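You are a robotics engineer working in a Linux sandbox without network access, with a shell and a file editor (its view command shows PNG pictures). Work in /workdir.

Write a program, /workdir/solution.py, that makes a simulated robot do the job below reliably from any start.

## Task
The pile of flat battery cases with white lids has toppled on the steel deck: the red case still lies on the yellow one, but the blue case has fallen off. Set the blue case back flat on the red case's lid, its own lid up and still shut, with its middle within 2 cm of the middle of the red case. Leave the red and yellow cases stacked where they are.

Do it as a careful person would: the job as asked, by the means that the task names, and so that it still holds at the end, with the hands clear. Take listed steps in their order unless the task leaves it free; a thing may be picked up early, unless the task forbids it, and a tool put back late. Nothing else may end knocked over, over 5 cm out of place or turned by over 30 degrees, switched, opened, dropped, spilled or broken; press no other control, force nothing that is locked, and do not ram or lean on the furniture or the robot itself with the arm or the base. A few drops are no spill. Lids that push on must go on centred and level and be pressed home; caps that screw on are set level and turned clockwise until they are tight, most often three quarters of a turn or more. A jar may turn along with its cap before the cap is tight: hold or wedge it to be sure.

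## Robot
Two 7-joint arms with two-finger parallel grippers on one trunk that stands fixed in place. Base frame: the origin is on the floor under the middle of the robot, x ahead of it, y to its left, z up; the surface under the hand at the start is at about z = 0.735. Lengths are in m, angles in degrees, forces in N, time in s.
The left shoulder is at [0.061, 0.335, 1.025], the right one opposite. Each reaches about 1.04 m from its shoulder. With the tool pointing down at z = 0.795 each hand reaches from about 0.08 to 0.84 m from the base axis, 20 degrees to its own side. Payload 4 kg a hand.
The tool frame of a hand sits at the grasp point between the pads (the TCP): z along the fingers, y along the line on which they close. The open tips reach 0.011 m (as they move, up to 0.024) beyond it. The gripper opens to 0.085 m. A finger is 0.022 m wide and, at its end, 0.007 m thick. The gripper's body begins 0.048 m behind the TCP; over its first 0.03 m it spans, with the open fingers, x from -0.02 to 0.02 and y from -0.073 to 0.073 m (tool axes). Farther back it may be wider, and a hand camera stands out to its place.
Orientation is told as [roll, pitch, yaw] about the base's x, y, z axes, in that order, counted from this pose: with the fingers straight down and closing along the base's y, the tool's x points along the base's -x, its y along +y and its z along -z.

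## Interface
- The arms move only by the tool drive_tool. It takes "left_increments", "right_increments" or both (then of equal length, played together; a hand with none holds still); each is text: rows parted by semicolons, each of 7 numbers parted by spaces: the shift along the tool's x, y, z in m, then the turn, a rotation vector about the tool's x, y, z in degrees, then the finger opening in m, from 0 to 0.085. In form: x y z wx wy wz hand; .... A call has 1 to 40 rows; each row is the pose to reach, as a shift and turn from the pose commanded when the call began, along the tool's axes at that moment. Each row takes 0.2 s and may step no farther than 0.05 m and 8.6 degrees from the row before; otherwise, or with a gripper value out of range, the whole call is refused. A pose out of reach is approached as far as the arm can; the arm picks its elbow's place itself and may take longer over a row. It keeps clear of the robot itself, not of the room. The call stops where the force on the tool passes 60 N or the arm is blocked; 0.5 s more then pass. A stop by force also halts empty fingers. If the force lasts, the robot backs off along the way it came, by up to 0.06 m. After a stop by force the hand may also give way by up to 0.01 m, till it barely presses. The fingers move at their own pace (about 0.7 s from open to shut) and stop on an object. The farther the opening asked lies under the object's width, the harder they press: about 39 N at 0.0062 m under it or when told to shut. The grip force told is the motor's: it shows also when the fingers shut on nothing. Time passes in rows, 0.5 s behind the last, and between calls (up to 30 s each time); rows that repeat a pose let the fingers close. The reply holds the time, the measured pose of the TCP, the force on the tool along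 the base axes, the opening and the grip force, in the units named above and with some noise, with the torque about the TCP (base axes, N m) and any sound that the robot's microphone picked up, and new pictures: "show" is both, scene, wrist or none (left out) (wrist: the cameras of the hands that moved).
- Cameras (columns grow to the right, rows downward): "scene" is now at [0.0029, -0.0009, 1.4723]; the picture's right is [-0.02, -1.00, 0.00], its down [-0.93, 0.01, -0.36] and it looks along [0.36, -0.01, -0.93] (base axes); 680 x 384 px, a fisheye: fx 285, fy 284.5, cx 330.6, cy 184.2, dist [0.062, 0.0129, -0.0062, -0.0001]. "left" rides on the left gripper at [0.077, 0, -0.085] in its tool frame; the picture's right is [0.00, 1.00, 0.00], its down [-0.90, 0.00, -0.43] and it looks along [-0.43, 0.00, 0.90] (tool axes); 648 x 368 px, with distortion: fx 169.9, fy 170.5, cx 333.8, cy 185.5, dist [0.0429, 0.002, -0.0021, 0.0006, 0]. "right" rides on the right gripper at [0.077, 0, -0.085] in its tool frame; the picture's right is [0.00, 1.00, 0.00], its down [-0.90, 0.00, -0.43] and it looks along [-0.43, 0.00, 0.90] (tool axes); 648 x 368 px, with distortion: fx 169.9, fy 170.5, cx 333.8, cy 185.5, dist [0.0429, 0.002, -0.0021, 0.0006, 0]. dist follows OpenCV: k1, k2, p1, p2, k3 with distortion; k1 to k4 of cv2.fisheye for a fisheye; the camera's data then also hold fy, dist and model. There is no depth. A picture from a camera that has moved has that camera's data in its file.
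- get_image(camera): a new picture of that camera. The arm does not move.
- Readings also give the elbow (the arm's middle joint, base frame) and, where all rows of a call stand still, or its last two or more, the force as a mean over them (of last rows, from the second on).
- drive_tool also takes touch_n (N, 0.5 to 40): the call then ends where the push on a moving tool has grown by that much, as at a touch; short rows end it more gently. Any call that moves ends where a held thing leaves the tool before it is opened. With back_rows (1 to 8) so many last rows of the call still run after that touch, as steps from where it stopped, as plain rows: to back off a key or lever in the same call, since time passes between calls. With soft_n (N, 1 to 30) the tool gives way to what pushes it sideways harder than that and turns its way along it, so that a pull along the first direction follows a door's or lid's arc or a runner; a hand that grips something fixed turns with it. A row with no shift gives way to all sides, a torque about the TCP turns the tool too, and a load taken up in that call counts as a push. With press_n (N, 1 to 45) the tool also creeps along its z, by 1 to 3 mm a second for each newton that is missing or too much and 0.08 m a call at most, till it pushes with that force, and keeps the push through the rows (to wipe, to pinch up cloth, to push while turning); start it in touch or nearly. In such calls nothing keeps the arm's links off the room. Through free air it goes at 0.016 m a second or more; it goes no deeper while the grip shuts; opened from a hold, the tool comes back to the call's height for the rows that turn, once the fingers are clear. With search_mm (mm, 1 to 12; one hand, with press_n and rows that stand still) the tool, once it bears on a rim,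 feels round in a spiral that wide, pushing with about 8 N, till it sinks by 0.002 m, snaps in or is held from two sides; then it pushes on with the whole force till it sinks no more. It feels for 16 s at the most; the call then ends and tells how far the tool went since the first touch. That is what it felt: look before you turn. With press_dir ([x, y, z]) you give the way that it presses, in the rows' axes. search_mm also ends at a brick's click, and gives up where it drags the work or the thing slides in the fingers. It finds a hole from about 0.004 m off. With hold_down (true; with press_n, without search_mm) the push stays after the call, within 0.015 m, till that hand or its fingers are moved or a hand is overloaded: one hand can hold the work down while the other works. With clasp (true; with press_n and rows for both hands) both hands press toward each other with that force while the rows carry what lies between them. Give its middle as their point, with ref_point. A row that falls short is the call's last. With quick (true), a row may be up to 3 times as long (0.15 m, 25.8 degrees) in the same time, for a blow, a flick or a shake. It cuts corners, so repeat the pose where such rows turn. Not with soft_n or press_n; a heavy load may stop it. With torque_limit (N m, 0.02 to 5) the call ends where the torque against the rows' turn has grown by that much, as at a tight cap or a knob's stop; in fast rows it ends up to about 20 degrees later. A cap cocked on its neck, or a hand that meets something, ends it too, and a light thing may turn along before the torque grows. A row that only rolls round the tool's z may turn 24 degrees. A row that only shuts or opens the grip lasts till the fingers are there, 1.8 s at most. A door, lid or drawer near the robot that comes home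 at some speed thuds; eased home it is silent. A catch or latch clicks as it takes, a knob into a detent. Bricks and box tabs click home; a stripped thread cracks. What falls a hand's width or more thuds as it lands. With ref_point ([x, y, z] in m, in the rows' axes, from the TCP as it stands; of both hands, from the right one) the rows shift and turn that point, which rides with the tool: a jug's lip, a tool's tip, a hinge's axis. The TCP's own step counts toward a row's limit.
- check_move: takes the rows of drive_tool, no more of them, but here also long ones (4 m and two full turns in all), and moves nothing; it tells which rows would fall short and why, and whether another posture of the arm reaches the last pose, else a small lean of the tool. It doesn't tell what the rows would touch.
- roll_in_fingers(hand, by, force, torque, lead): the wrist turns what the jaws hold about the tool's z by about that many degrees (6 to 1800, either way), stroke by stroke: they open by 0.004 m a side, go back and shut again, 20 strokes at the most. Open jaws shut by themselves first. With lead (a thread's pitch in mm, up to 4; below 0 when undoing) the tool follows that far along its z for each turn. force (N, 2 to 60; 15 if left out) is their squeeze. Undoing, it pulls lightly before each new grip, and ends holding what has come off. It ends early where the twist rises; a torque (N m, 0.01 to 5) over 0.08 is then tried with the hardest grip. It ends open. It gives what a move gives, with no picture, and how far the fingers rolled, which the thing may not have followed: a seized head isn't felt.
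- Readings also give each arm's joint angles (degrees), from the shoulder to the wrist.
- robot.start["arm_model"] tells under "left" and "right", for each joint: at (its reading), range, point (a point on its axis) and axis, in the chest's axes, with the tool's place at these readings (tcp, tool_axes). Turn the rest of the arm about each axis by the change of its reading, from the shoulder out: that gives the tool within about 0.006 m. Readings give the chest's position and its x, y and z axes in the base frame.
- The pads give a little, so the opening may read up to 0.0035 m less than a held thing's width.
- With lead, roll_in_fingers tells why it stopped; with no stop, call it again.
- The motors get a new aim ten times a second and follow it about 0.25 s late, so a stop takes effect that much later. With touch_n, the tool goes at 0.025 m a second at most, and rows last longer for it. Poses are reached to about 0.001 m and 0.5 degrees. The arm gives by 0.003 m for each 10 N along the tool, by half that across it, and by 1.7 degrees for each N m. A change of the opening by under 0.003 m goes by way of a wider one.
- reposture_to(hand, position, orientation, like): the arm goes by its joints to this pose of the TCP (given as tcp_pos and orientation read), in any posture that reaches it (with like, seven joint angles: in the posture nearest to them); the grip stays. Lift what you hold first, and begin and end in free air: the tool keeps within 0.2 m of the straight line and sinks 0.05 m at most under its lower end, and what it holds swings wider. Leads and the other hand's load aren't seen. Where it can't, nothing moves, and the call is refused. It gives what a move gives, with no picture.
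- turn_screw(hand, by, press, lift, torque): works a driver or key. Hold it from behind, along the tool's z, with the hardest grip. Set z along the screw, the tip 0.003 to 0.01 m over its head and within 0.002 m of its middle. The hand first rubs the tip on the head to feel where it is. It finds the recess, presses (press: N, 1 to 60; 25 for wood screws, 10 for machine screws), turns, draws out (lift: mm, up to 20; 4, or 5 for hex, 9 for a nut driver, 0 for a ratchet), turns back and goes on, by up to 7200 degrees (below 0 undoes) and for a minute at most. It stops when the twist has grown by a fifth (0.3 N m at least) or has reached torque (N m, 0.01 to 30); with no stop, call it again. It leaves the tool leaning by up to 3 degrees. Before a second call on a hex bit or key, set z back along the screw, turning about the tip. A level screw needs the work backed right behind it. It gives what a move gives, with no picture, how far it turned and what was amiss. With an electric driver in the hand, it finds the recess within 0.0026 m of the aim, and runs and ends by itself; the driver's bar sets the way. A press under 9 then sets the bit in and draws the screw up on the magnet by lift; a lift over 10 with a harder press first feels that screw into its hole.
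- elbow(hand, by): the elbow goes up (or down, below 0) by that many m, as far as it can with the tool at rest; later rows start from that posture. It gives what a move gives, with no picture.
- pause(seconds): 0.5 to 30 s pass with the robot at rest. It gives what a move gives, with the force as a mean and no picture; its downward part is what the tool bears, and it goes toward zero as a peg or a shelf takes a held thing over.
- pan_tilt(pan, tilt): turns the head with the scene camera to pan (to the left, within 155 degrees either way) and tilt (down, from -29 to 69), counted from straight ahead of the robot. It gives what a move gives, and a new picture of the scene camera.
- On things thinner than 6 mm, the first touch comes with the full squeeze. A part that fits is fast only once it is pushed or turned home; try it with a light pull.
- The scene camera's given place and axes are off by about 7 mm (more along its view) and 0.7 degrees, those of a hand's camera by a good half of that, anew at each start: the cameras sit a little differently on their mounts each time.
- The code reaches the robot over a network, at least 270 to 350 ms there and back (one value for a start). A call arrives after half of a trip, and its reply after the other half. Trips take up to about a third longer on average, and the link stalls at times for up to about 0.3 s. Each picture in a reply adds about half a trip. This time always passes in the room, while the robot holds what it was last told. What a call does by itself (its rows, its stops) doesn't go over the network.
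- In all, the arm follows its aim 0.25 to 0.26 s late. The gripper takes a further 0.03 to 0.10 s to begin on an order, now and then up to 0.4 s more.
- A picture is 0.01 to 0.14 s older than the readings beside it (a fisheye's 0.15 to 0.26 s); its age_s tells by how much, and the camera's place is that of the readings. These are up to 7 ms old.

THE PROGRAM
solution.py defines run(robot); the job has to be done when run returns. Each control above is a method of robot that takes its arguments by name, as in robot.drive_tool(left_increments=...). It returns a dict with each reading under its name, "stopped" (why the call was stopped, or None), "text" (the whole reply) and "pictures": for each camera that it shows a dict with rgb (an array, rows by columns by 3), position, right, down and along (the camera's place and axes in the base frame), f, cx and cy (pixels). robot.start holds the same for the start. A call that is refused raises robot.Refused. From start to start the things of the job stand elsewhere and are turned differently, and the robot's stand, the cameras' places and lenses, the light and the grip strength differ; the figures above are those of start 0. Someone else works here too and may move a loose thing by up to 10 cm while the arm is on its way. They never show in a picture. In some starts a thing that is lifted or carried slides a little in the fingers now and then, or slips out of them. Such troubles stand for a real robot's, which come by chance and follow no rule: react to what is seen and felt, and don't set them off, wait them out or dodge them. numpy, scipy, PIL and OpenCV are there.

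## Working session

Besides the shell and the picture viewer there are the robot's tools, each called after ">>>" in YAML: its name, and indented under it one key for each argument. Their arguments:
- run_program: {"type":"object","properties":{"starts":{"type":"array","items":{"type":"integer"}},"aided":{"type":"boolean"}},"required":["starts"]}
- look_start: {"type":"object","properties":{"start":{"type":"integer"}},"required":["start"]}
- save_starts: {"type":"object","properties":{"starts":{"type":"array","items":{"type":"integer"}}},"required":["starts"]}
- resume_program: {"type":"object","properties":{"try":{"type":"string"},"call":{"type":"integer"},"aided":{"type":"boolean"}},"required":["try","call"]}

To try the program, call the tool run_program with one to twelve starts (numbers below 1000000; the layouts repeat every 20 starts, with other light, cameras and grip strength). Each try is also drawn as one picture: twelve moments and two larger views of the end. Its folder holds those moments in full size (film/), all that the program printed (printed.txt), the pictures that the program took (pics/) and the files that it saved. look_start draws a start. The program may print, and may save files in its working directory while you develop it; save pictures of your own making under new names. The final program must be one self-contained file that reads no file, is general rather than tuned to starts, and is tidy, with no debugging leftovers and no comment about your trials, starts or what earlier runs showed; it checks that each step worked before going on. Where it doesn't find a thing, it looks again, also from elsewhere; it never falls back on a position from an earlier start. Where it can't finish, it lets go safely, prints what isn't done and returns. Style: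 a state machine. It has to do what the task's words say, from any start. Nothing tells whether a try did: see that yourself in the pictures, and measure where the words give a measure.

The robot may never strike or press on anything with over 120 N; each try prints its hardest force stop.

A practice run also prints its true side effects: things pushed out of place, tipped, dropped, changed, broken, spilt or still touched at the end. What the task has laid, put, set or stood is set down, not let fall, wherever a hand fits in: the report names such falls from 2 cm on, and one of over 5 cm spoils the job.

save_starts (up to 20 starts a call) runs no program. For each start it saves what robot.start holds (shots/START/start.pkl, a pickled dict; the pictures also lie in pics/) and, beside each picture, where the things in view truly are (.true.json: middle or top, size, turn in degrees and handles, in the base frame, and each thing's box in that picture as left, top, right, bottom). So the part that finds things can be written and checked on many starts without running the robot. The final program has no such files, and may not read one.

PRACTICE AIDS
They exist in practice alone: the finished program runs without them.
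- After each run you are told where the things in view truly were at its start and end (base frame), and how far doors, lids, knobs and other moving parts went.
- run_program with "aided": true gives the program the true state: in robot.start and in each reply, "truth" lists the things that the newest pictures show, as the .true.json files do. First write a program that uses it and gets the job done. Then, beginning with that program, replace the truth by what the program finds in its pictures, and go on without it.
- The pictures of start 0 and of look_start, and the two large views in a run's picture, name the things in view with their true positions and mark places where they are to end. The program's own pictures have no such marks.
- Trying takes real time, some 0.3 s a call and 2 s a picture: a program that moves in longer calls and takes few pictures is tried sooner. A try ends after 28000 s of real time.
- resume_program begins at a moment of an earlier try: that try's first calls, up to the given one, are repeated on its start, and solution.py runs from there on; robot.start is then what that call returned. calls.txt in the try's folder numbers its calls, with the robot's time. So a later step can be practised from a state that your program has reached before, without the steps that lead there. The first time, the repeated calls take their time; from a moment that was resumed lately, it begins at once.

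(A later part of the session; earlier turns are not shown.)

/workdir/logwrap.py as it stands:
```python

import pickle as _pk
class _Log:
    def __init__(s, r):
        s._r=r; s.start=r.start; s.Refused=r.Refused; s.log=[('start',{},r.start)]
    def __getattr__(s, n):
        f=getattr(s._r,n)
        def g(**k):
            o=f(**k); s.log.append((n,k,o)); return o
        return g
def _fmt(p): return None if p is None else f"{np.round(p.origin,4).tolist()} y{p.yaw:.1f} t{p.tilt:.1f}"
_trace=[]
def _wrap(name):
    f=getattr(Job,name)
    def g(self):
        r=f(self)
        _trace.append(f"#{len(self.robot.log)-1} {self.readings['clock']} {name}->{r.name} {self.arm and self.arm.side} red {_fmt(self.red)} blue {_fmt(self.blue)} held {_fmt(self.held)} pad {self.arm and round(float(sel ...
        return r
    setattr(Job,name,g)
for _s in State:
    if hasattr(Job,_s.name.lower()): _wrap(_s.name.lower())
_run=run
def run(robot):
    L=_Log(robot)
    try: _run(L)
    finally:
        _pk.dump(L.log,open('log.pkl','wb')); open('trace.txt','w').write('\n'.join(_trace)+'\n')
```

>>> run_program:
  starts: [0,6,7,10,11,15]

```text
start 0: the program ran to its end; ended at 101 s after 37 calls; force stops 0; side effects: none; picture: runs/004_start0/film.png
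truly, at the start (base frame, m): battery case middle [0.47, -0.223, 0.748], turned 130.0 degrees; battery case middle [0.465, -0.003, 0.778], turned 90.0 degrees; case lid middle [0.47, -0.003, 0.79], turned 90.0 degrees; case lid middle [0.47, -0.003, 0.76], turned 90.0 degrees; battery case middle [0.465, -0.003, 0.748], turned 90.0 degrees; tape measure middle [0.465, -0.403, 0.768], turned 90.0 degrees; case lid middle [0.474, -0.22, 0.76], turned 130.0 degrees; block battery middle [0.821, 0.048, 0.744], turned 93.0 degrees; block battery middle [0.827, 0.19, 0.744], turned 114.0 degrees; block battery middle [0.822, 0.02, 0.744], turned 93.0 degrees; block battery middle [0.839, 0.165, 0.744], turned 115.0 degrees; block battery middle [0.849, 0.139, 0.744], turned 113.0 degrees; block battery middle [0.822, -0.008, 0.744], turned 93.0 degrees; block battery middle [0.862, 0.114, 0.744], turned 114.0 degrees; block battery middle [0.824, -0.035, 0.744], turned 94.0 degrees; block battery middle [0.845, 0.281, 0.744], turned 35.0 degrees
truly, at the end (base frame, m): battery case middle [0.466, -0.004, 0.808], turned 89.0 degrees; battery case middle [0.465, -0.003, 0.778], turned 90.0 degrees; case lid middle [0.471, -0.004, 0.82], turned 89.0 degrees; case lid middle [0.47, -0.003, 0.79], turned 90.0 degrees; case lid middle [0.47, -0.003, 0.76], turned 90.0 degrees; battery case middle [0.465, -0.003, 0.748], turned 90.0 degrees; tape measure middle [0.465, -0.403, 0.768], turned 90.0 degrees; block battery middle [0.822, -0.008, 0.744], turned 93.0 degrees; block battery middle [0.824, -0.035, 0.744], turned 94.0 degrees; block battery middle [0.822, 0.02, 0.744], turned 93.0 degrees; block battery middle [0.821, 0.048, 0.744], turned 93.0 degrees; block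 battery middle [0.827, 0.19, 0.744], turned 114.0 degrees; block battery middle [0.829, -0.18, 0.744], turned 84.0 degrees; block battery middle [0.845, 0.281, 0.744], turned 35.0 degrees; block battery middle [0.825, -0.208, 0.744], turned 84.0 degrees; block battery middle [0.839, 0.165, 0.744], turned 115.0 degrees
the red case is not where it was; next: PUT_BACK
verify [array([ 0.00199387, -0.00131902]), None]
Done: the blue case lies shut on the red one, 1 mm off its middle.

start 6: the program ran to its end; ended at 45 s after 17 calls; force stops 0; side effects: none; picture: runs/004_start6/film.png
truly, at the start (base frame, m): battery case middle [0.47, -0.102, 0.748], turned 130.0 degrees; battery case middle [0.465, 0.118, 0.778], turned 90.0 degrees; case lid middle [0.47, 0.118, 0.79], turned 90.0 degrees; case lid middle [0.47, 0.118, 0.76], turned 90.0 degrees; tape measure middle [0.465, -0.282, 0.768], turned 90.0 degrees; battery case middle [0.465, 0.118, 0.748], turned 90.0 degrees; case lid middle [0.474, -0.099, 0.76], turned 130.0 degrees; block battery middle [0.827, 0.09, 0.744], turned 114.0 degrees; block battery middle [0.845, 0.181, 0.744], turned 35.0 degrees; block battery middle [0.85, 0.254, 0.744], turned 72.0 degrees; block battery middle [0.839, 0.065, 0.744], turned 115.0 degrees
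truly, at the end (base frame, m): battery case middle [0.466, 0.12, 0.808], turned 90.0 degrees; battery case middle [0.465, 0.118, 0.778], turned 90.0 degrees; case lid middle [0.47, 0.12, 0.82], turned 90.0 degrees; case lid middle [0.47, 0.118, 0.79], turned 90.0 degrees; case lid middle [0.47, 0.118, 0.76], turned 90.0 degrees; battery case middle [0.465, 0.118, 0.748], turned 90.0 degrees; camera light switch middle [0.376, 0.716, 1.02], turned to 25.0 degrees (shut -25.0, open 25.0); block battery middle [0.827, 0.09, 0.744], turned 114.0 degrees; block battery middle [0.845, 0.181, 0.744], turned 35.0 degrees; block battery middle [0.815, 0.367, 0.744], turned 125.0 degrees; block battery middle [0.839, 0.065, 0.744], turned 115.0 degrees; block battery middle [0.85, 0.254, 0.744], turned 72.0 degrees; block battery middle [0.832, 0.407, 0.744], turned 40.0 degrees; block battery middle [0.849, 0.039, 0.744], turned 113.0 degrees; block battery middle [0.815, 0.529, 0.744], turned 152.0 degrees; block battery middle [0.821, -0.052, 0.744], turned 93.0 degrees
truly, parts that move: camera light switch turns from -25 (shut) to 25 (open) degrees: 25 at the start, 25 to 25 on the way, 25 at the end
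verify [array([-0.00117277,  0.00140314]), None]
Done: the blue case lies shut on the red one, 1 mm off its middle.

start 7: the program ran to its end; ended at 52 s after 18 calls; force stops 0; side effects: none; picture: runs/004_start7/film.png
truly, at the start (base frame, m): battery case middle [0.556, -0.13, 0.748], turned 130.0 degrees; battery case middle [0.551, 0.09, 0.778], turned 90.0 degrees; case lid middle [0.556, 0.09, 0.79], turned 90.0 degrees; case lid middle [0.556, 0.09, 0.76], turned 90.0 degrees; battery case middle [0.551, 0.09, 0.748], turned 90.0 degrees; tape measure middle [0.551, -0.31, 0.768], turned 90.0 degrees; case lid middle [0.56, -0.127, 0.76], turned 130.0 degrees; block battery middle [0.827, 0.14, 0.744], turned 114.0 degrees; block battery middle [0.839, 0.115, 0.744], turned 115.0 degrees; block battery middle [0.849, 0.089, 0.744], turned 113.0 degrees; block battery middle [0.845, 0.231, 0.744], turned 35.0 degrees; block battery middle [0.821, -0.002, 0.744], turned 93.0 degrees; block battery middle [0.822, -0.03, 0.744], turned 93.0 degrees; block battery middle [0.862, 0.064, 0.744], turned 114.0 degrees; block battery middle [0.85, 0.304, 0.744], turned 72.0 degrees; block battery middle [0.822, -0.058, 0.744], turned 93.0 degrees
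truly, at the end (base frame, m): battery case middle [0.55, 0.09, 0.808], turned 90.0 degrees; battery case middle [0.551, 0.09, 0.778], turned 90.0 degrees; case lid middle [0.555, 0.09, 0.82], turned 90.0 degrees; case lid middle [0.556, 0.09, 0.79], turned 90.0 degrees; case lid middle [0.556, 0.09, 0.76], turned 90.0 degrees; battery case middle [0.551, 0.09, 0.748], turned 90.0 degrees; block battery middle [0.827, 0.14, 0.744], turned 114.0 degrees; block battery middle [0.839, 0.115, 0.744], turned 115.0 degrees; block battery middle [0.821, -0.002, 0.744], turned 93.0 degrees; block battery middle [0.849, 0.089, 0.744], turned 113.0 degrees; block battery middle [0.845, 0.231, 0.744], turned 35.0 degrees; block battery middle [0.822, -0.03, 0.744], turned 93.0 degrees; block battery middle [0.862, 0.064, 0.744], turned 114.0 degrees; block battery middle [0.822, -0.058, 0.744], turned 93.0 degrees; block battery middle [0.824, -0.085, 0.744], turned 94.0 degrees; block battery middle [0.85, 0.304, 0.744], turned 72.0 degrees
verify [array([-0.00106202, -0.00022481]), None]
Done: the blue case lies shut on the red one, 1 mm off its middle.

start 10: the program ran to its end; ended at 52 s after 18 calls; force stops 0; side effects: none; picture: runs/004_start10/film.png
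truly, at the start (base frame, m): battery case middle [0.47, -0.293, 0.748], turned 130.0 degrees; battery case middle [0.465, -0.073, 0.778], turned 90.0 degrees; case lid middle [0.47, -0.073, 0.79], turned 90.0 degrees; case lid middle [0.47, -0.073, 0.76], turned 90.0 degrees; battery case middle [0.465, -0.073, 0.748], turned 90.0 degrees; tape measure middle [0.465, -0.473, 0.768], turned 90.0 degrees; case lid middle [0.474, -0.29, 0.76], turned 130.0 degrees; block battery middle [0.797, -0.517, 0.744], turned 90.0 degrees; block battery middle [0.798, -0.489, 0.744], turned 90.0 degrees; block battery middle [0.798, -0.461, 0.744], turned 90.0 degrees; block battery middle [0.797, -0.433, 0.744], turned 90.0 degrees; block battery middle [0.821, -0.052, 0.744], turned 93.0 degrees; block battery middle [0.827, 0.09, 0.744], turned 114.0 degrees; block battery middle [0.822, -0.08, 0.744], turned 93.0 degrees; block battery middle [0.839, 0.065, 0.744], turned 115.0 degrees; block battery middle [0.822, -0.108, 0.744], turned 93.0 degrees
truly, at the end (base frame, m): battery case middle [0.463, -0.07, 0.808], turned 90.0 degrees; battery case middle [0.465, -0.073, 0.778], turned 90.0 degrees; case lid middle [0.467, -0.07, 0.82], turned 90.0 degrees; case lid middle [0.47, -0.073, 0.79], turned 90.0 degrees; case lid middle [0.47, -0.073, 0.76], turned 90.0 degrees; battery case middle [0.465, -0.073, 0.748], turned 90.0 degrees; tape measure middle [0.465, -0.473, 0.768], turned 90.0 degrees; block battery middle [0.822, -0.108, 0.744], turned 93.0 degrees; block battery middle [0.822, -0.08, 0.744], turned 93.0 degrees; block battery middle [0.824, -0.136, 0.744], turned 94.0 degrees; block battery middle [0.821, -0.052, 0.744], turned 93.0 degrees; block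 battery middle [0.829, -0.28, 0.744], turned 84.0 degrees
verify [array([-0.00118132, -0.00037363]), None]
Done: the blue case lies shut on the red one, 2 mm off its middle.

start 11: the program ran to its end; ended at 42 s after 16 calls; force stops 0; side effects: none; picture: runs/004_start11/film.png
truly, at the start (base frame, m): battery case middle [0.507, -0.08, 0.748], turned 130.0 degrees; battery case middle [0.502, 0.14, 0.778], turned 90.0 degrees; case lid middle [0.511, -0.077, 0.76], turned 130.0 degrees; case lid middle [0.507, 0.14, 0.79], turned 90.0 degrees; tape measure middle [0.502, -0.26, 0.768], turned 90.0 degrees; case lid middle [0.507, 0.14, 0.76], turned 90.0 degrees; battery case middle [0.502, 0.14, 0.748], turned 90.0 degrees; block battery middle [0.845, 0.281, 0.744], turned 35.0 degrees; block battery middle [0.815, 0.467, 0.744], turned 125.0 degrees; block battery middle [0.85, 0.354, 0.744], turned 72.0 degrees; block battery middle [0.827, 0.19, 0.744], turned 114.0 degrees; block battery middle [0.858, 0.404, 0.744], turned 80.0 degrees; block battery middle [0.829, -0.18, 0.744], turned 84.0 degrees; block battery middle [0.825, -0.208, 0.744], turned 84.0 degrees; block battery middle [0.823, -0.236, 0.744], turned 85.0 degrees; block battery middle [0.839, 0.165, 0.744], turned 115.0 degrees
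truly, at the end (base frame, m): battery case middle [0.503, 0.14, 0.808], turned 90.0 degrees; battery case middle [0.502, 0.14, 0.778], turned 90.0 degrees; case lid middle [0.507, 0.14, 0.82], turned 90.0 degrees; case lid middle [0.507, 0.14, 0.79], turned 90.0 degrees; case lid middle [0.507, 0.14, 0.76], turned 90.0 degrees; battery case middle [0.502, 0.14, 0.748], turned 90.0 degrees; tape measure middle [0.502, -0.26, 0.768], turned 90.0 degrees; block battery middle [0.821, 0.048, 0.744], turned 93.0 degrees; block battery middle [0.822, 0.02, 0.744], turned 93.0 degrees; block battery middle [0.822, -0.008, 0.744], turned 93.0 degrees; block battery middle [0.827, 0.19, 0.744], turned 114.0 degrees; block battery middle [0.839, 0.165, 0.744], turned 115.0 degrees; block battery middle [0.824, -0.035, 0.744], turned 94.0 degrees; block battery middle [0.849, 0.139, 0.744], turned 113.0 degrees; block battery middle [0.798, -0.361, 0.744], turned 90.0 degrees; block battery middle [0.797, -0.333, 0.744], turned 90.0 degrees
verify [array([-0.00153947, -0.00021491]), None]
Done: the blue case lies shut on the red one, 0 mm off its middle.

start 15: the program ran to its end; ended at 356 s after 133 calls; force stops 0; side effects: none; picture: runs/004_start15/film.png
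truly, at the start (base frame, m): battery case middle [0.342, -0.13, 0.748], turned 130.0 degrees; battery case middle [0.337, 0.09, 0.778], turned 90.0 degrees; case lid middle [0.342, 0.09, 0.79], turned 90.0 degrees; case lid middle [0.342, 0.09, 0.76], turned 90.0 degrees; battery case middle [0.337, 0.09, 0.748], turned 90.0 degrees; tape measure middle [0.337, -0.31, 0.768], turned 90.0 degrees; case lid middle [0.346, -0.127, 0.76], turned 130.0 degrees; block battery middle [0.797, -0.383, 0.744], turned 90.0 degrees; block battery middle [0.798, -0.411, 0.744], turned 90.0 degrees; block battery middle [0.82, -0.313, 0.744], turned 84.0 degrees; block battery middle [0.823, -0.286, 0.744], turned 85.0 degrees; block battery middle [0.827, 0.14, 0.744], turned 114.0 degrees; block battery middle [0.798, -0.439, 0.744], turned 90.0 degrees; block battery middle [0.825, -0.258, 0.744], turned 84.0 degrees; block battery middle [0.829, -0.23, 0.744], turned 84.0 degrees; block battery middle [0.797, -0.467, 0.744], turned 90.0 degrees
truly, at the end (base frame, m): battery case middle [0.345, -0.128, 0.748], turned 132.0 degrees; battery case middle [0.337, 0.09, 0.778], turned 90.0 degrees; case lid middle [0.348, -0.125, 0.76], turned 132.0 degrees; tape measure middle [0.337, -0.31, 0.768], turned 90.0 degrees; case lid middle [0.342, 0.09, 0.79], turned 90.0 degrees; case lid middle [0.342, 0.09, 0.76], turned 90.0 degrees; battery case middle [0.337, 0.09, 0.748], turned 90.0 degrees; block battery middle [0.815, 0.417, 0.744], turned 125.0 degrees; camera light switch middle [0.376, 0.766, 1.02], turned to 25.0 degrees (shut -25.0, open 25.0); block battery middle [0.832, 0.457, 0.744], turned 40.0 degrees; block battery middle [0.85, 0.304, 0.744], turned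 72.0 degrees; block battery middle [0.858, 0.354, 0.744], turned 80.0 degrees; block battery middle [0.845, 0.231, 0.744], turned 35.0 degrees
truly, parts that move: camera light switch turns from -25 (shut) to 25 (open) degrees: 25 at the start, 25 to 25 on the way, 25 at the end
the red case is not where it was; next: PUT_BACK
the red case is not where it was; next: PUT_BACK
the red case is not where it was; next: PUT_BACK
the red case is not where it was; next: PUT_BACK
the red case is not where it was; next: PUT_BACK
the red case is not where it was; next: PUT_BACK
the red case is not where it was; next: PUT_BACK
no grip brought the case home; next: FAILED
Not done: the blue case is not confirmed on the red one (no grip brought the case home).
```

```bash
cd /workdir && wc -l main.py logwrap.py && cat main.py
```

```text
  764 main.py
   27 logwrap.py
  791 total
"""Set the fallen blue battery case back on the red one.

The head camera finds the white lids and a hand's camera measures each from close by.
The hand grips the blue case's lid across its width, beside the latch tab, carries the
case just over the pile, lowers it until it touches, and checks the result.
"""

from enum import Enum, auto

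import cv2
import numpy as np
from scipy.spatial.transform import Rotation

UP = np.array([0.0, 0.0, 1.0])

# The deck and the cases (m). A lid's frame sits in the middle of its top, x along its length.
DECK_Z = 0.735
DECK_CENTRE, DECK_HALF = (0.55, 0.0), (0.40, 0.75)
CASE_HEIGHT = 0.030
RED_TOP_Z = DECK_Z + 2 * CASE_HEIGHT
LID_HALF = np.array([0.0662, 0.0356])
LID_SKIRT = 0.010
LID_ROUNDING = 0.0012
TAB_REACH = 0.011
BODY_HALF = np.array([0.064, 0.033])

# The robot (m).
SHOULDERS = {"left": np.array([0.061, 0.335]), "right": np.array([0.061, -0.335])}
FINGERS_DOWN = np.diag([-1.0, 1.0, -1.0])
PAD_HALF_WIDTH = 0.0096
PAD_THICKNESS = 0.007
TIP_REACH = 0.011
OPEN = 0.085
SQUEEZE = 0.064
HELD_WIDTHS = (0.068, 0.078)

# The job (m, N).
GRIP_OFFSET = 0.037
GRIP_DEPTH = 0.010
LOOK_Z = RED_TOP_Z + 0.11
PARK_Z = 1.0
PARK_GAP = 0.27
CARRY_GAP = 0.014
TOUCH_N = 3.5
PLACE_TOLERANCE = 0.012
MAX_GRIPS = 7
MAX_STEPS = 120


# ---------------------------------------------------------------- geometry

def wrap(degrees):
    return (degrees + 180) % 360 - 180


def turn_z(degrees):
    return Rotation.from_euler("z", degrees, degrees=True).as_matrix()


class Pose:
    """A frame: its origin and, as columns, its axes."""

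    def __init__(self, origin=(0, 0, 0), axes=np.eye(3)):
        self.origin = np.array(origin, float)
        self.axes = np.array(axes, float)

    def __matmul__(self, other):
        return Pose(self.place(other.origin), self.axes @ other.axes)

    def place(self, points):
        return self.origin + np.asarray(points) @ self.axes.T

    def local(self, points):
        return (np.asarray(points) - self.origin) @ self.axes

    def inverse(self):
        return Pose(-self.origin @ self.axes, self.axes.T)

    def shifted(self, shift):
        return Pose(self.origin + shift, self.axes)

    def at_height(self, z):
        return Pose([*self.origin[:2], z], self.axes)

    def nudged(self, step):
        """This frame after a shift and a rotation vector (radians) in its own axes."""
        return self @ Pose(step[:3], Rotation.from_rotvec(step[3:]).as_matrix())

    def level(self):
        return Pose(self.origin, turn_z(self.yaw))

    def both_ways(self):
        return self, self @ Pose(axes=turn_z(180))

    def distance(self, other):
        return np.linalg.norm(self.origin - other.origin)

    def ground_distance(self, other):
        return np.linalg.norm(self.origin[:2] - other.origin[:2])

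    def angle(self, other):
        return np.degrees(Rotation.from_matrix(self.axes.T @ other.axes).magnitude())

    @property
    def z(self):
        return self.origin[2]

    @property
    def yaw(self):
        return np.degrees(np.arctan2(self.axes[1, 0], self.axes[0, 0]))

    @property
    def tilt(self):
        return np.degrees(np.arccos(min(1.0, abs(self.axes[2, 2]))))


GRIP_ON_LID = Pose([GRIP_OFFSET, 0, -GRIP_DEPTH], np.diag([1.0, -1.0, -1.0]))
LOOK_AT_LID = Pose([-0.025, 0, 0], GRIP_ON_LID.axes)


def path_between(start, goal, step, turn_step=8.0, spin=None):
    """Evenly spaced poses up to the goal, turning about the vertical by spin on the way."""
    spin = wrap(goal.yaw - start.yaw) if spin is None else spin
    lean = Rotation.from_matrix(turn_z(-spin) @ goal.axes @ start.axes.T).as_rotvec()
    turn = np.hypot(spin, np.degrees(np.linalg.norm(lean)))
    count = int(np.ceil(max(1, start.distance(goal) / step, turn / turn_step)))
    return [Pose(start.origin + share * (goal.origin - start.origin),
                 turn_z(share * spin) @ Rotation.from_rotvec(share * lean).as_matrix() @ start.axes)
            for share in np.arange(1, count + 1) / count]


def rectangle(half, z=0.0, corner=0.0):
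    """The sides +x, +y, -x, -y as lines, anticlockwise from above, short of the corners."""
    x, y = half
    sides = [[(x, corner - y, z), (x, y - corner, z)], [(x - corner, y, z), (corner - x, y, z)]]
    return np.vstack([sides, np.multiply(sides, [-1, -1, 1])])


def along_lines(lines, count):
    """Points and unit tangents, so many on each (from, to) line."""
    span = lines[:, 1] - lines[:, 0]
    share = (np.arange(count) + 0.5) / count
    points = lines[:, :1] + share[:, None] * span[:, None]
    tangents = span / np.linalg.norm(span, axis=1, keepdims=True)
    return points.reshape(-1, 3), np.repeat(tangents, count, axis=0)


def flat_grid(centre, half, cell, z):
    x, y = (centre[k] + np.arange(-half[k], half[k] + cell / 2, cell) for k in (0, 1))
    return np.stack([*np.meshgrid(x, y), np.full((len(y), len(x)), z)], axis=-1)


def lowest_point(lid):
    """The height of the lowest corner of the case under this lid."""
    return lid.place(rectangle(BODY_HALF, -CASE_HEIGHT)[:, 0])[:, 2].min()


# ---------------------------------------------------------------- vision

class View:
    """One picture with the model of the camera that took it."""

    def __init__(self, picture):
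        axes = np.column_stack([picture[key] for key in ("right", "down", "along")])
        self.pose = Pose(picture["position"], axes)
        self.focal = np.array([picture["f"], picture.get("fy", picture["f"])])
        self.centre = np.array([picture["cx"], picture["cy"]])
        self.dist = np.array(picture.get("dist", np.zeros(5)), float)
        self.fisheye = picture.get("model") == "fisheye"
        self.rgb = cv2.GaussianBlur(picture["rgb"].astype(np.float32), (0, 0), 0.6)
        self.grey = self.rgb.mean(axis=2)

    def project(self, points):
        local = self.pose.local(points)
        flat = local[..., :2] / np.maximum(local[..., 2:], 1e-4)
        r2 = (flat ** 2).sum(-1, keepdims=True) + 1e-12
        if self.fisheye:
            angle = np.arctan(np.sqrt(r2))
            flat = flat * angle * np.polyval([*self.dist[3::-1], 1.0], angle ** 2) / np.sqrt(r2)
        else:
            k1, k2, p1, p2, k3 = self.dist
            flat = (flat * np.polyval([k3, k2, k1, 1.0], r2)
                    + 2 * flat[..., :1] * flat[..., 1:] * [p1, p2] + (r2 + 2 * flat ** 2) * [p2, p1])
        return flat * self.focal + self.centre

    def read(self, pixels, colour=False):
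        """The picture's values at these pixels; NaN outside it."""
        table = np.clip(pixels, -9, 9999).astype(np.float32)
        table = table if table.ndim == 3 else table.reshape(1, -1, 2)
        values = cv2.remap(self.rgb if colour else self.grey, table, None, cv2.INTER_LINEAR,
                           borderValue=(np.nan,) * 4)
        return values.reshape(pixels.shape[:-1] + values.shape[2:])

    def sample(self, points, colour=False):
        return self.read(self.project(points), colour)

    def leftward(self, points, tangents):
        """Unit vectors in the picture that point to the left of each edge."""
        along = self.project(points + 1e-3 * tangents) - self.project(points)
        return along[:, ::-1] * [1, -1] / (np.linalg.norm(along, axis=1, keepdims=True) + 1e-9)


def find_edges(view, points, tangents, reach):
    """Search so many pixels across each model edge for a step that is bright on its left."""
    pixels, normals = view.project(points), view.leftward(points, tangents)
    offsets = np.arange(-reach - 1.5, reach + 1.6, 0.5)
    profile = view.read(pixels[:, None] + offsets[:, None] * normals[:, None])
    rise, offsets = np.nan_to_num(profile[:, 4:] - profile[:, :-4]), offsets[2:-2]
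    is_peak = (rise[:, 1:-1] >= rise[:, :-2]) & (rise[:, 1:-1] >= rise[:, 2:])
    nearness = np.exp(-0.7 * (offsets[1:-1] / reach) ** 2)
    merit = np.sqrt(np.maximum(rise[:, 1:-1], 0)) * is_peak * nearness
    row, best = np.arange(len(points)), merit.argmax(axis=1) + 1
    before, peak, after = (rise[row, best + k] for k in (-1, 0, 1))
    found = offsets[best] + 0.25 * (after - before) / (np.abs(2 * peak - before - after) + 1e-6)
    contrast = peak / (np.nan_to_num(profile[row, best + 2]) + 20)
    weights = np.clip((contrast - 0.015) / 0.05, 0, 1) * (merit.max(axis=1) > 0)
    return pixels + np.clip(found, -reach, reach)[:, None] * normals, normals, weights


def fit_edges(view, start, outline, leeway, reaches):
    """Move a frame until its outline lies on the picture's edges; tell which points do."""
    step, leeway = np.zeros(6), np.asarray(leeway, float)
    for reach in reaches:
        pose = start.nudged(step)
        points, tangents = outline(pose)
        edges, normals, weights = find_edges(view, pose.place(points), tangents @ pose.axes.T, reach)

        def misfit(trial):
            return ((view.project(start.nudged(trial).place(points)) - edges) * normals).sum(1)

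        errors = misfit(step)
        slopes = np.column_stack([(misfit(step + 1e-5 * unit) - errors) / 1e-5 for unit in np.eye(6)])
        change = np.zeros(6)
        for softness in reach * np.array([1.0, 0.5, 0.3, 0.25]):
            trusted = slopes.T * weights / (1 + ((errors + slopes @ change) / softness) ** 2) ** 2
            change = -np.linalg.lstsq(trusted @ slopes + np.diag(leeway ** -2),
                                      trusted @ errors + step / leeway ** 2, rcond=None)[0]
        step = step + change
    return start.nudged(step), weights * (np.abs(misfit(step)) < 1.0)


def lid_outline(lid, eye):
    """The white lid's silhouette as seen from the eye, in the lid's frame."""
    points, tangents = along_lines(rectangle(LID_HALF, corner=0.008), 20)
    outward = np.cross(tangents, UP)
    sight = lid.local(eye) - points
    lean = np.arctan2((sight * outward).sum(1), sight[:, 2])[:, None]
    over_top = LID_ROUNDING * ((np.cos(lean) - 1) * outward - (1 + np.sin(lean)) * UP)
    return points + np.where(lean > 0, -LID_SKIRT * UP, over_top), tangents


def fit_lid(view, guess, leeway=(0.02, 0.02, 0.02, 0.1, 0.1, 0.2), reaches=(8, 6, 4, 3, 2)):
    """The lid's pose near a guess, and for each of its sides the share that is seen."""
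    lid, support = fit_edges(view, guess, lambda pose: lid_outline(pose, view.pose.origin),
                             leeway, reaches)
    return lid, support.reshape(4, -1).mean(axis=1)


def lid_guesses(view, grid, count):
    """Level poses on the grid's plane at which the picture shows a bright, lid-sized oblong."""
    cell = grid[0, 1, 0] - grid[0, 0, 0]
    top = cv2.GaussianBlur(np.log(view.sample(grid) + 20), (0, 0), 1.0)
    slope = np.nan_to_num(np.gradient(top)[::-1])
    slope /= np.hypot(*slope) + 0.02
    points, tangents = along_lines(rectangle(LID_HALF), 12)
    radius = int(np.hypot(*LID_HALF) / cell) + 1
    yaws = np.arange(0, 180, 6)
    scores = np.zeros((len(yaws), *top.shape), np.float32)
    for score, yaw in zip(scores, yaws):
        columns, rows, _ = np.rint(points @ turn_z(yaw).T / cell).astype(int).T + radius
        inward = tangents @ turn_z(yaw + 90).T
        for axis in (0, 1):
            kernel = np.zeros((2 * radius + 1,) * 2, np.float32)
            kernel[rows, columns] = inward[:, axis] / len(points)
            score += cv2.filter2D(slope[axis], -1, kernel, borderType=cv2.BORDER_CONSTANT)
    best, best_yaw = scores.max(axis=0), yaws[scores.argmax(axis=0)]
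    peaks = zip(*np.nonzero((best == cv2.dilate(best, np.ones((11, 11)))) & (best > 0.3)))
    return [Pose(grid[at], turn_z(best_yaw[at])) for at in sorted(peaks, key=lambda at: -best[at])[:count]]


def lid_white(view, lid):
    """The colour of the lit part of the lid."""
    inside = view.sample(lid.place(flat_grid((0, 0), LID_HALF - 0.01, 0.008, 0)), colour=True)
    return np.percentile(np.nan_to_num(inside), 80, axis=(0, 1)) + 1


def standing_out(view, lid):
    """The share of its border along which a plain oblong outshines what lies around it."""
    inside = view.sample(lid.place(flat_grid((0, 0), LID_HALF - 0.01, 0.004, 0)))
    if not np.isfinite(inside).all() or np.percentile(inside, 3) < 0.7 * np.percentile(inside, 90):
        return 0.0
    rings = [view.sample(lid.place(along_lines(rectangle(LID_HALF + margin), 12)[0]))
             for margin in (-0.008, 0.014, 0.028)]
    return np.mean(rings[0] > 1.06 * np.fmax(rings[1], rings[2]))


def distinct_lids(view, fits):
    """Of (lid, support) pairs the convincing lids, best first and one for each place."""
    rated = [(seen.mean() * standing_out(view, lid), lid) for lid, seen in fits]
    lids = []
    for rating, lid in sorted(rated, key=lambda pair: -pair[0]):
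        if rating > 0.55 and all(lid.ground_distance(other) > 0.03 for other in lids):
            lids.append(lid)
    return lids


def lids_from_afar(view):
    grid = flat_grid(DECK_CENTRE, DECK_HALF, 0.004, RED_TOP_Z - CASE_HEIGHT / 2)
    leeway = (0.02, 0.02, 0.02, 1e-3, 1e-3, 0.2)
    return distinct_lids(view, [fit_lid(view, guess, leeway, (3, 2.5, 2, 1.5))
                                for guess in lid_guesses(view, grid, 8)])


def lids_from_close(view, centre):
    grids = [flat_grid(centre, (0.24, 0.24), 0.003, DECK_Z + layers * CASE_HEIGHT) for layers in (1, 2, 3)]
    return distinct_lids(view, [fit_lid(view, guess) for grid in grids
                                for guess in lid_guesses(view, grid, 3)])


def redness(view, lid):
    """Above zero where the body under this lid looks red, below zero where it looks blue."""
    points, tangents = along_lines(rectangle(BODY_HALF, 0.008 - CASE_HEIGHT, corner=0.008), 12)
    sight = lid.local(view.pose.origin) - points
    shown = (sight * np.cross(tangents, UP)).sum(1) > 0.36 * sight[:, 2]
    body = view.sample(lid.place(points), colour=True)[shown] / lid_white(view, lid)
    return np.nansum((body[:, 0] - body[:, 2]) / (body.sum(axis=1) + 0.15)) / max(1, len(body))


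def end_face_shift(view, lid, colour, white):
    """How far the body's red or blue +x end shows from where this lid's pose has it, or None."""
    expected = np.array([BODY_HALF[0], 0.0])
    grid = flat_grid(expected, (0.025, 0.06), 0.001, 0.007 - CASE_HEIGHT)
    red, green, blue = np.moveaxis(view.sample(lid.place(grid), colour=True) / white + 0.03, -1, 0)
    mask = (red > 1.35 * green) & (blue > 0.7 * green) if colour == "red" else blue > 1.35 * red
    count, _, boxes, middles = cv2.connectedComponentsWithStats(mask.astype(np.uint8))
    for label in range(1, count):
        if 1.4 < boxes[label, cv2.CC_STAT_HEIGHT] * 0.001 / BODY_HALF[1] < 2.4:
            return grid[0, 0, :2] + 0.001 * middles[label] - expected
    return None


def mount_error(view):
    """How far a hand's camera sits from its stated place, judged by the open finger pads.

    The view's pose and the result are in the tool's frame. Also tells how well the pads matched.
    """
    x, y, z = PAD_HALF_WIDTH, OPEN / 2, TIP_REACH
    lines = np.array([[(-x, y, z - 0.03), (-x, y, z - 0.006)],
< truncated lines 353-427 >
...not in self.robot.check_move(**self.rows(path))["text"]

    def move(self, goal, step=0.04, spin=None, look=True, **options):
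        """Go straight to the goal, settle and look. Returns why it stopped early, or None."""
        while True:
            start = self.pose
            path = path_between(start, goal, step, spin=spin)
            last = len(path) <= 20
            path = path[:20]
            shown = {"show": "wrist"} if look else {}
            reply = self.robot.drive_tool(**self.rows(path + path[-1:] * 2), **shown, **options)
            self.readings.update(reply)
            if look:
                self.view = self.take_view(reply["pictures"][self.side])
            if last or reply["stopped"]:
                return reply["stopped"]
            if not self.is_at(path[-1], 0.02, 8):
                return "out of reach"
            spin = None if spin is None else spin - wrap(self.pose.yaw - start.yaw)

    def is_at(self, goal, distance=0.003, angle=2.0):
        return self.pose.distance(goal) < distance and self.pose.angle(goal) < angle

    def set_opening(self, opening):
        self.opening = opening
        self.move(self.pose)

    def rise_to(self, z):
        if self.pose.z < z - 0.01:
            self.move(self.pose.at_height(z), step=0.025, look=False)

    def travel(self, goal):
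        """Go to a pose above the work by way of free air."""
        self.rise_to(LOOK_Z)
        return self.move(goal, spin=self.spin_to(goal))

    def park(self, work):
        """Make room for the other arm to work at these poses."""
        outward = np.sign(SHOULDERS[self.side][1])
        x, y, z = self.pose.origin
        clear_y = outward * max(outward * pose.origin[1] + PARK_GAP for pose in work)
        if outward * (clear_y - y) > 0.02:
            self.rise_to(LOOK_Z)
            self.move(Pose([min(x, 0.5), clear_y, max(z, PARK_Z)], self.pose.axes))


# ---------------------------------------------------------------- the job

class State(Enum):
    SEARCH = auto()
    INSPECT = auto()
    PLAN = auto()
    APPROACH = auto()
    GRIP = auto()
    LIFT = auto()
    CARRY = auto()
    SET_DOWN = auto()
    RELEASE = auto()
    VERIFY = auto()
    PUT_BACK = auto()
    FIND_AGAIN = auto()
    DONE = auto()
    FAILED = auto()


class Job:
    """The state machine: each state is the method of its name and returns the next state."""

    def __init__(self, robot):
        self.robot = robot
        self.readings = dict(robot.start)
        self.arms = [Arm(robot, side, self.readings) for side in SHOULDERS]
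        self.arm = None
        self.viewpoints = self.look_around()
        self.leads = []
        self.red = None
        self.blue = None
        self.held = None
        self.grips = 0
        self.trouble = "too many steps"

    def run(self):
        state = State.SEARCH
        for _ in range(MAX_STEPS):
            try:
                state = getattr(self, state.name.lower())()
            except self.robot.Refused as refusal:
                state = self.retry(State.FAILED, f"a call was refused: {refusal}")
            if state in (State.DONE, State.FAILED):
                break
        self.withdraw()
        if state is State.DONE:
            print(f"Done: the blue case lies shut on the red one, "
                  f"{1000 * self.blue.ground_distance(self.red):.0f} mm off its middle.")
        else:
            print(f"Not done: the blue case is not confirmed on the red one ({self.trouble}).")

    def retry(self, state, trouble):
        self.trouble = trouble
        print(f"{trouble}; next: {state.name}")
        return state

    # -- finding the cases

    def look_around(self):
        """Yield one wide view after another: from the head, then from each hand over the deck."""
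        for sweep in range(2):
            for pan in (0, 30, -30):
                reply = self.robot.pan_tilt(pan=pan, tilt=60)
                self.readings.update(reply)
                yield View(reply["pictures"]["scene"])
            for arm in self.arms:
                y = SHOULDERS[arm.side][1] * (1.1 - 0.6 * sweep)
                self.arm = None
                arm.travel(Pose([0.5, y, PARK_Z], FINGERS_DOWN))
                yield arm.view

    def is_red(self, lid):
        return lid.tilt < 5 and abs(lid.z - RED_TOP_Z) < 0.012

    def take_arm(self, arm, work):
        self.arm = arm
        next(other for other in self.arms if other is not arm).park(work)

    def search(self):
        view = next(self.viewpoints, None)
        if view is None:
            return self.retry(State.FAILED, f"the {'blue' if self.red else 'red'} case is not to be seen")
        known = [lid for lid in (self.red, self.blue) if lid]
        lids = [lid for lid in lids_from_afar(view)
                if all(lid.ground_distance(other) > 0.045 for other in known)][:3]
        self.leads = sorted(lids, key=lambda lid: -redness(view, lid))
        if not self.leads:
            return State.SEARCH
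        work = known + self.leads
        self.take_arm(min(self.arms, key=lambda arm: max(map(arm.span, work))), work)
        return State.INSPECT

    def inspect(self):
        """Look down on the next lead and tell by the lid's height which case it is."""
        lead = self.leads.pop(0)
        looks = [(way.level() @ LOOK_AT_LID).at_height(LOOK_Z) for way in lead.both_ways()]
        self.arm.travel(min(looks, key=lambda look: abs(wrap(self.arm.wrist_angle(look)))))
        lids = lids_from_close(self.arm.view, lead.origin)
        if self.red:
            lids = [lid for lid in lids if not self.is_red(lid)]
        if lids:
            lid = min(lids, key=lead.ground_distance)
            if lid.ground_distance(lead) > 0.035:
                self.leads.insert(0, lid)
            elif self.is_red(lid):
                self.red = lid.level()
            else:
                self.blue = lid.level() if lid.tilt < 3 else lid
        if self.red and self.blue:
            return State.PLAN
        return State.INSPECT if self.leads else State.SEARCH

    def find_again(self):
        """The blue case is not where it was thought to be: look at that place, then around."""
        self.held = None
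        if self.arm.opening < OPEN:
            self.arm.set_opening(OPEN)
        self.leads, self.blue = [self.blue], None
        self.viewpoints = self.look_around()
        return State.INSPECT

    # -- picking up

    def crowding(self, lid):
        """The share of the room for the fingers at this lid's +x end that other things take."""
        room = np.concatenate([flat_grid((GRIP_OFFSET, side * 0.057), (0.02, 0.015), 0.005, 0.015)
                               for side in (-1, 1)])
        points, view = lid.place(room), self.arm.view
        dark = view.sample(points) < 0.25 * lid_white(view, lid).mean()
        on_red = self.red.local(points)
        pile = (np.abs(on_red[..., :2]) < LID_HALF + [0.003, TAB_REACH]).all(-1) & (on_red[..., 2] < 0)
        return dark.mean() + 3 * pile.mean()

    def plan(self):
        """Choose the hand, the end to grip and the way round to lay the case."""
        if self.grips >= MAX_GRIPS:
            return self.retry(State.FAILED, "no grip brought the case home")
        crowding = [self.crowding(lid) for lid in self.blue.both_ways()]
        for arm in sorted(self.arms, key=lambda arm: arm is not self.arm):
            self.take_arm(arm, [self.red, self.blue])
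            choices = []
            for blue, crowd in zip(self.blue.both_ways(), crowding):
                for red in self.red.both_ways():
                    grip, lay = blue @ GRIP_ON_LID, red.shifted(CASE_HEIGHT * UP) @ GRIP_ON_LID
                    wrist = wrap(arm.wrist_angle(grip))
                    strain = max(abs(wrist), abs(wrist + arm.wrist_change(grip, lay)))
                    cost = 2000 * crowd + strain + 2 * abs(wrap(red.yaw - blue.yaw))
                    choices.append((cost, blue, red, grip, lay))
            for _, blue, red, grip, lay in sorted(choices, key=lambda choice: choice[0]):
                over = lay.shifted(2 * CARRY_GAP * UP)
                if arm.can_reach(grip.at_height(over.z), grip, grip.at_height(over.z), over, lay):
                    self.blue, self.red = blue, red
                    return State.APPROACH
        return self.retry(State.FAILED, "neither hand reaches both cases")

    def blue_in_view(self):
        """Measure the blue lid again with the hand's newest picture; False if it has gone."""
        lid, seen = fit_lid(self.arm.view, self.blue)
        if min(seen[[0, 1, 3]]) < 0.45 or lid.distance(self.blue) > 0.012 or lid.angle(self.blue) > 10:
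            return False
        self.blue = lid.level() if lid.tilt < 3 else lid
        return True

    def approach(self):
        arm = self.arm
        arm.travel((self.blue @ GRIP_ON_LID).at_height(LOOK_Z))
        for _ in range(4):
            if not self.blue_in_view():
                return self.retry(State.FIND_AGAIN, "the blue case has moved")
            ready = self.blue @ Pose(0.036 * UP) @ GRIP_ON_LID
            if arm.is_at(ready, 0.002, 1.5):
                return State.GRIP
            near = arm.pose.distance(ready) < 0.02
            arm.move(ready, step=0.01 if near else 0.025)
        return State.GRIP if arm.is_at(ready, 0.004, 3) else self.retry(State.FIND_AGAIN, "cannot line up")

    def grip(self):
        arm, grip = self.arm, self.blue @ GRIP_ON_LID
        self.grips += 1
        stopped = arm.move(grip, step=0.005, touch_n=TOUCH_N)
        if stopped and arm.pose.distance(grip) > 0.005:
            return self.retry(State.FIND_AGAIN, "the fingers met something on the way down")
        if not self.blue_in_view() or arm.pose.distance(self.blue @ GRIP_ON_LID) > 0.007:
            return self.retry(State.FIND_AGAIN, "the blue case is not between the fingers")
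        arm.set_opening(SQUEEZE)
        self.held = arm.pose.inverse() @ self.blue
        if not self.still_held():
            return self.retry(State.FIND_AGAIN, f"the grip did not take (opening {arm.width:.3f} m)")
        self.source = self.blue
        return State.LIFT

    # -- carrying and setting down

    def still_held(self):
        """Whether the case is in the fingers; measures how it sits there."""
        arm = self.arm
        self.blue = arm.pose @ self.held
        if not HELD_WIDTHS[0] < arm.width < HELD_WIDTHS[1]:
            return False
        guesses = [self.blue.nudged([x, 0, z, 0, pitch, 0])
                   for x in (0, -0.012, 0.012) for z in (0, -0.008) for pitch in (0, -0.2)]
        fits = [fit_lid(arm.view, guess) for guess in guesses]
        lid, seen = max(fits, key=lambda fit: fit[1][[0, 1, 3]].sum() - 20 * fit[0].distance(self.blue))
        if min(seen[[0, 1, 3]]) > 0.4:
            self.blue, self.held = lid, arm.pose.inverse() @ lid
        return True

    def bring(self, lid, step, **options):
        """Move the held case to this pose of its lid. Returns why it stopped early, or None."""
        return self.arm.move(lid @ self.held.inverse(), step=step, **options)

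    def goal(self, gap=0.0):
        return self.red.shifted((CASE_HEIGHT + gap) * UP)

    def lift(self):
        away = (self.blue.origin - self.red.origin) * [1, 1, 0]
        self.bring(self.blue.shifted(0.012 * UP + 0.02 * away), step=0.006)
        if not self.still_held():
            return self.retry(State.FIND_AGAIN, "the case slipped out as it was lifted")
        rise = self.red.z + CARRY_GAP - lowest_point(self.blue)
        self.bring(self.blue.shifted(max(rise, 0) * UP), step=0.02)
        if not self.still_held():
            return self.retry(State.FIND_AGAIN, "the case slipped out as it was lifted")
        return State.CARRY

    def carry(self):
        """Bring the case level over the red one, making up for any slide in the fingers."""
        for _ in range(5):
            over = self.goal(CARRY_GAP)
            if self.blue.distance(over) < 0.003 and self.blue.angle(over) < 2:
                break
            if lowest_point(self.blue) < self.red.z + CARRY_GAP / 2:
                over = self.blue.level().at_height(over.z + 0.002)
            self.bring(over, step=0.025)
            if not self.still_held():
                return self.retry(State.FIND_AGAIN, "the case slipped out on the way")
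        shift = end_face_shift(self.arm.view, self.red, "red", lid_white(self.arm.view, self.blue))
        if shift is None or np.linalg.norm(shift) > 0.007:
            return self.retry(State.PUT_BACK, "the red case is not where it was")
        if self.blue.ground_distance(self.red) > 0.008 or self.blue.tilt > 5:
            return self.retry(State.PUT_BACK, "the case cannot be brought level over the red one")
        return State.SET_DOWN

    def set_down(self):
        self.bring(self.goal(-0.006), step=0.002, touch_n=TOUCH_N)
        if not self.still_held():
            return self.retry(State.FIND_AGAIN, "the case slipped out as it was lowered")
        if abs(self.blue.z - self.goal().z) > 0.005 or self.blue.tilt > 4:
            return self.retry(State.CARRY, "the case does not rest flat on the red lid")
        return State.RELEASE

    def let_go(self):
        self.arm.set_opening(OPEN)
        self.held = None
        self.arm.move(self.arm.pose @ Pose(-0.036 * UP), step=0.012)

    def release(self):
        self.let_go()
        return State.VERIFY

    def verify(self):
        """Check that the blue body lies shut under its lid and centred on the red case."""
        if not self.blue_in_view():
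            return self.retry(State.FIND_AGAIN, "the blue case did not stay where it was laid")
        view = self.arm.view
        white = lid_white(view, self.blue)
        shifts = [end_face_shift(view, self.blue, "blue", white), end_face_shift(view, self.red, "red", white)]
        print("verify", shifts)
        flat = self.blue.tilt < 3 and abs(self.blue.z - self.goal().z) < 0.005
        if flat and self.blue.ground_distance(self.red) < PLACE_TOLERANCE:
            return State.DONE
        return self.retry(State.FIND_AGAIN, "the blue case is not flat and centred")

    def lay_back(self):
        """Lay the held case down where it was picked up."""
        self.bring(self.blue.at_height(max(self.blue.z, self.goal(CARRY_GAP).z)), step=0.01)
        self.bring(self.source.at_height(self.goal(CARRY_GAP).z), step=0.025)
        self.bring(self.source.shifted(-0.006 * UP), step=0.004, touch_n=TOUCH_N)
        self.blue = self.arm.pose @ self.held
        self.let_go()

    def put_back(self):
        self.lay_back()
        self.leads, self.red, self.blue = [self.red, self.blue], None, None
        self.viewpoints = self.look_around()
        return State.INSPECT

    def withdraw(self):
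        if self.held:
            self.lay_back()
        for arm in self.arms:
            arm.rise_to(LOOK_Z + 0.02)


def run(robot):
    Job(robot).run()
```

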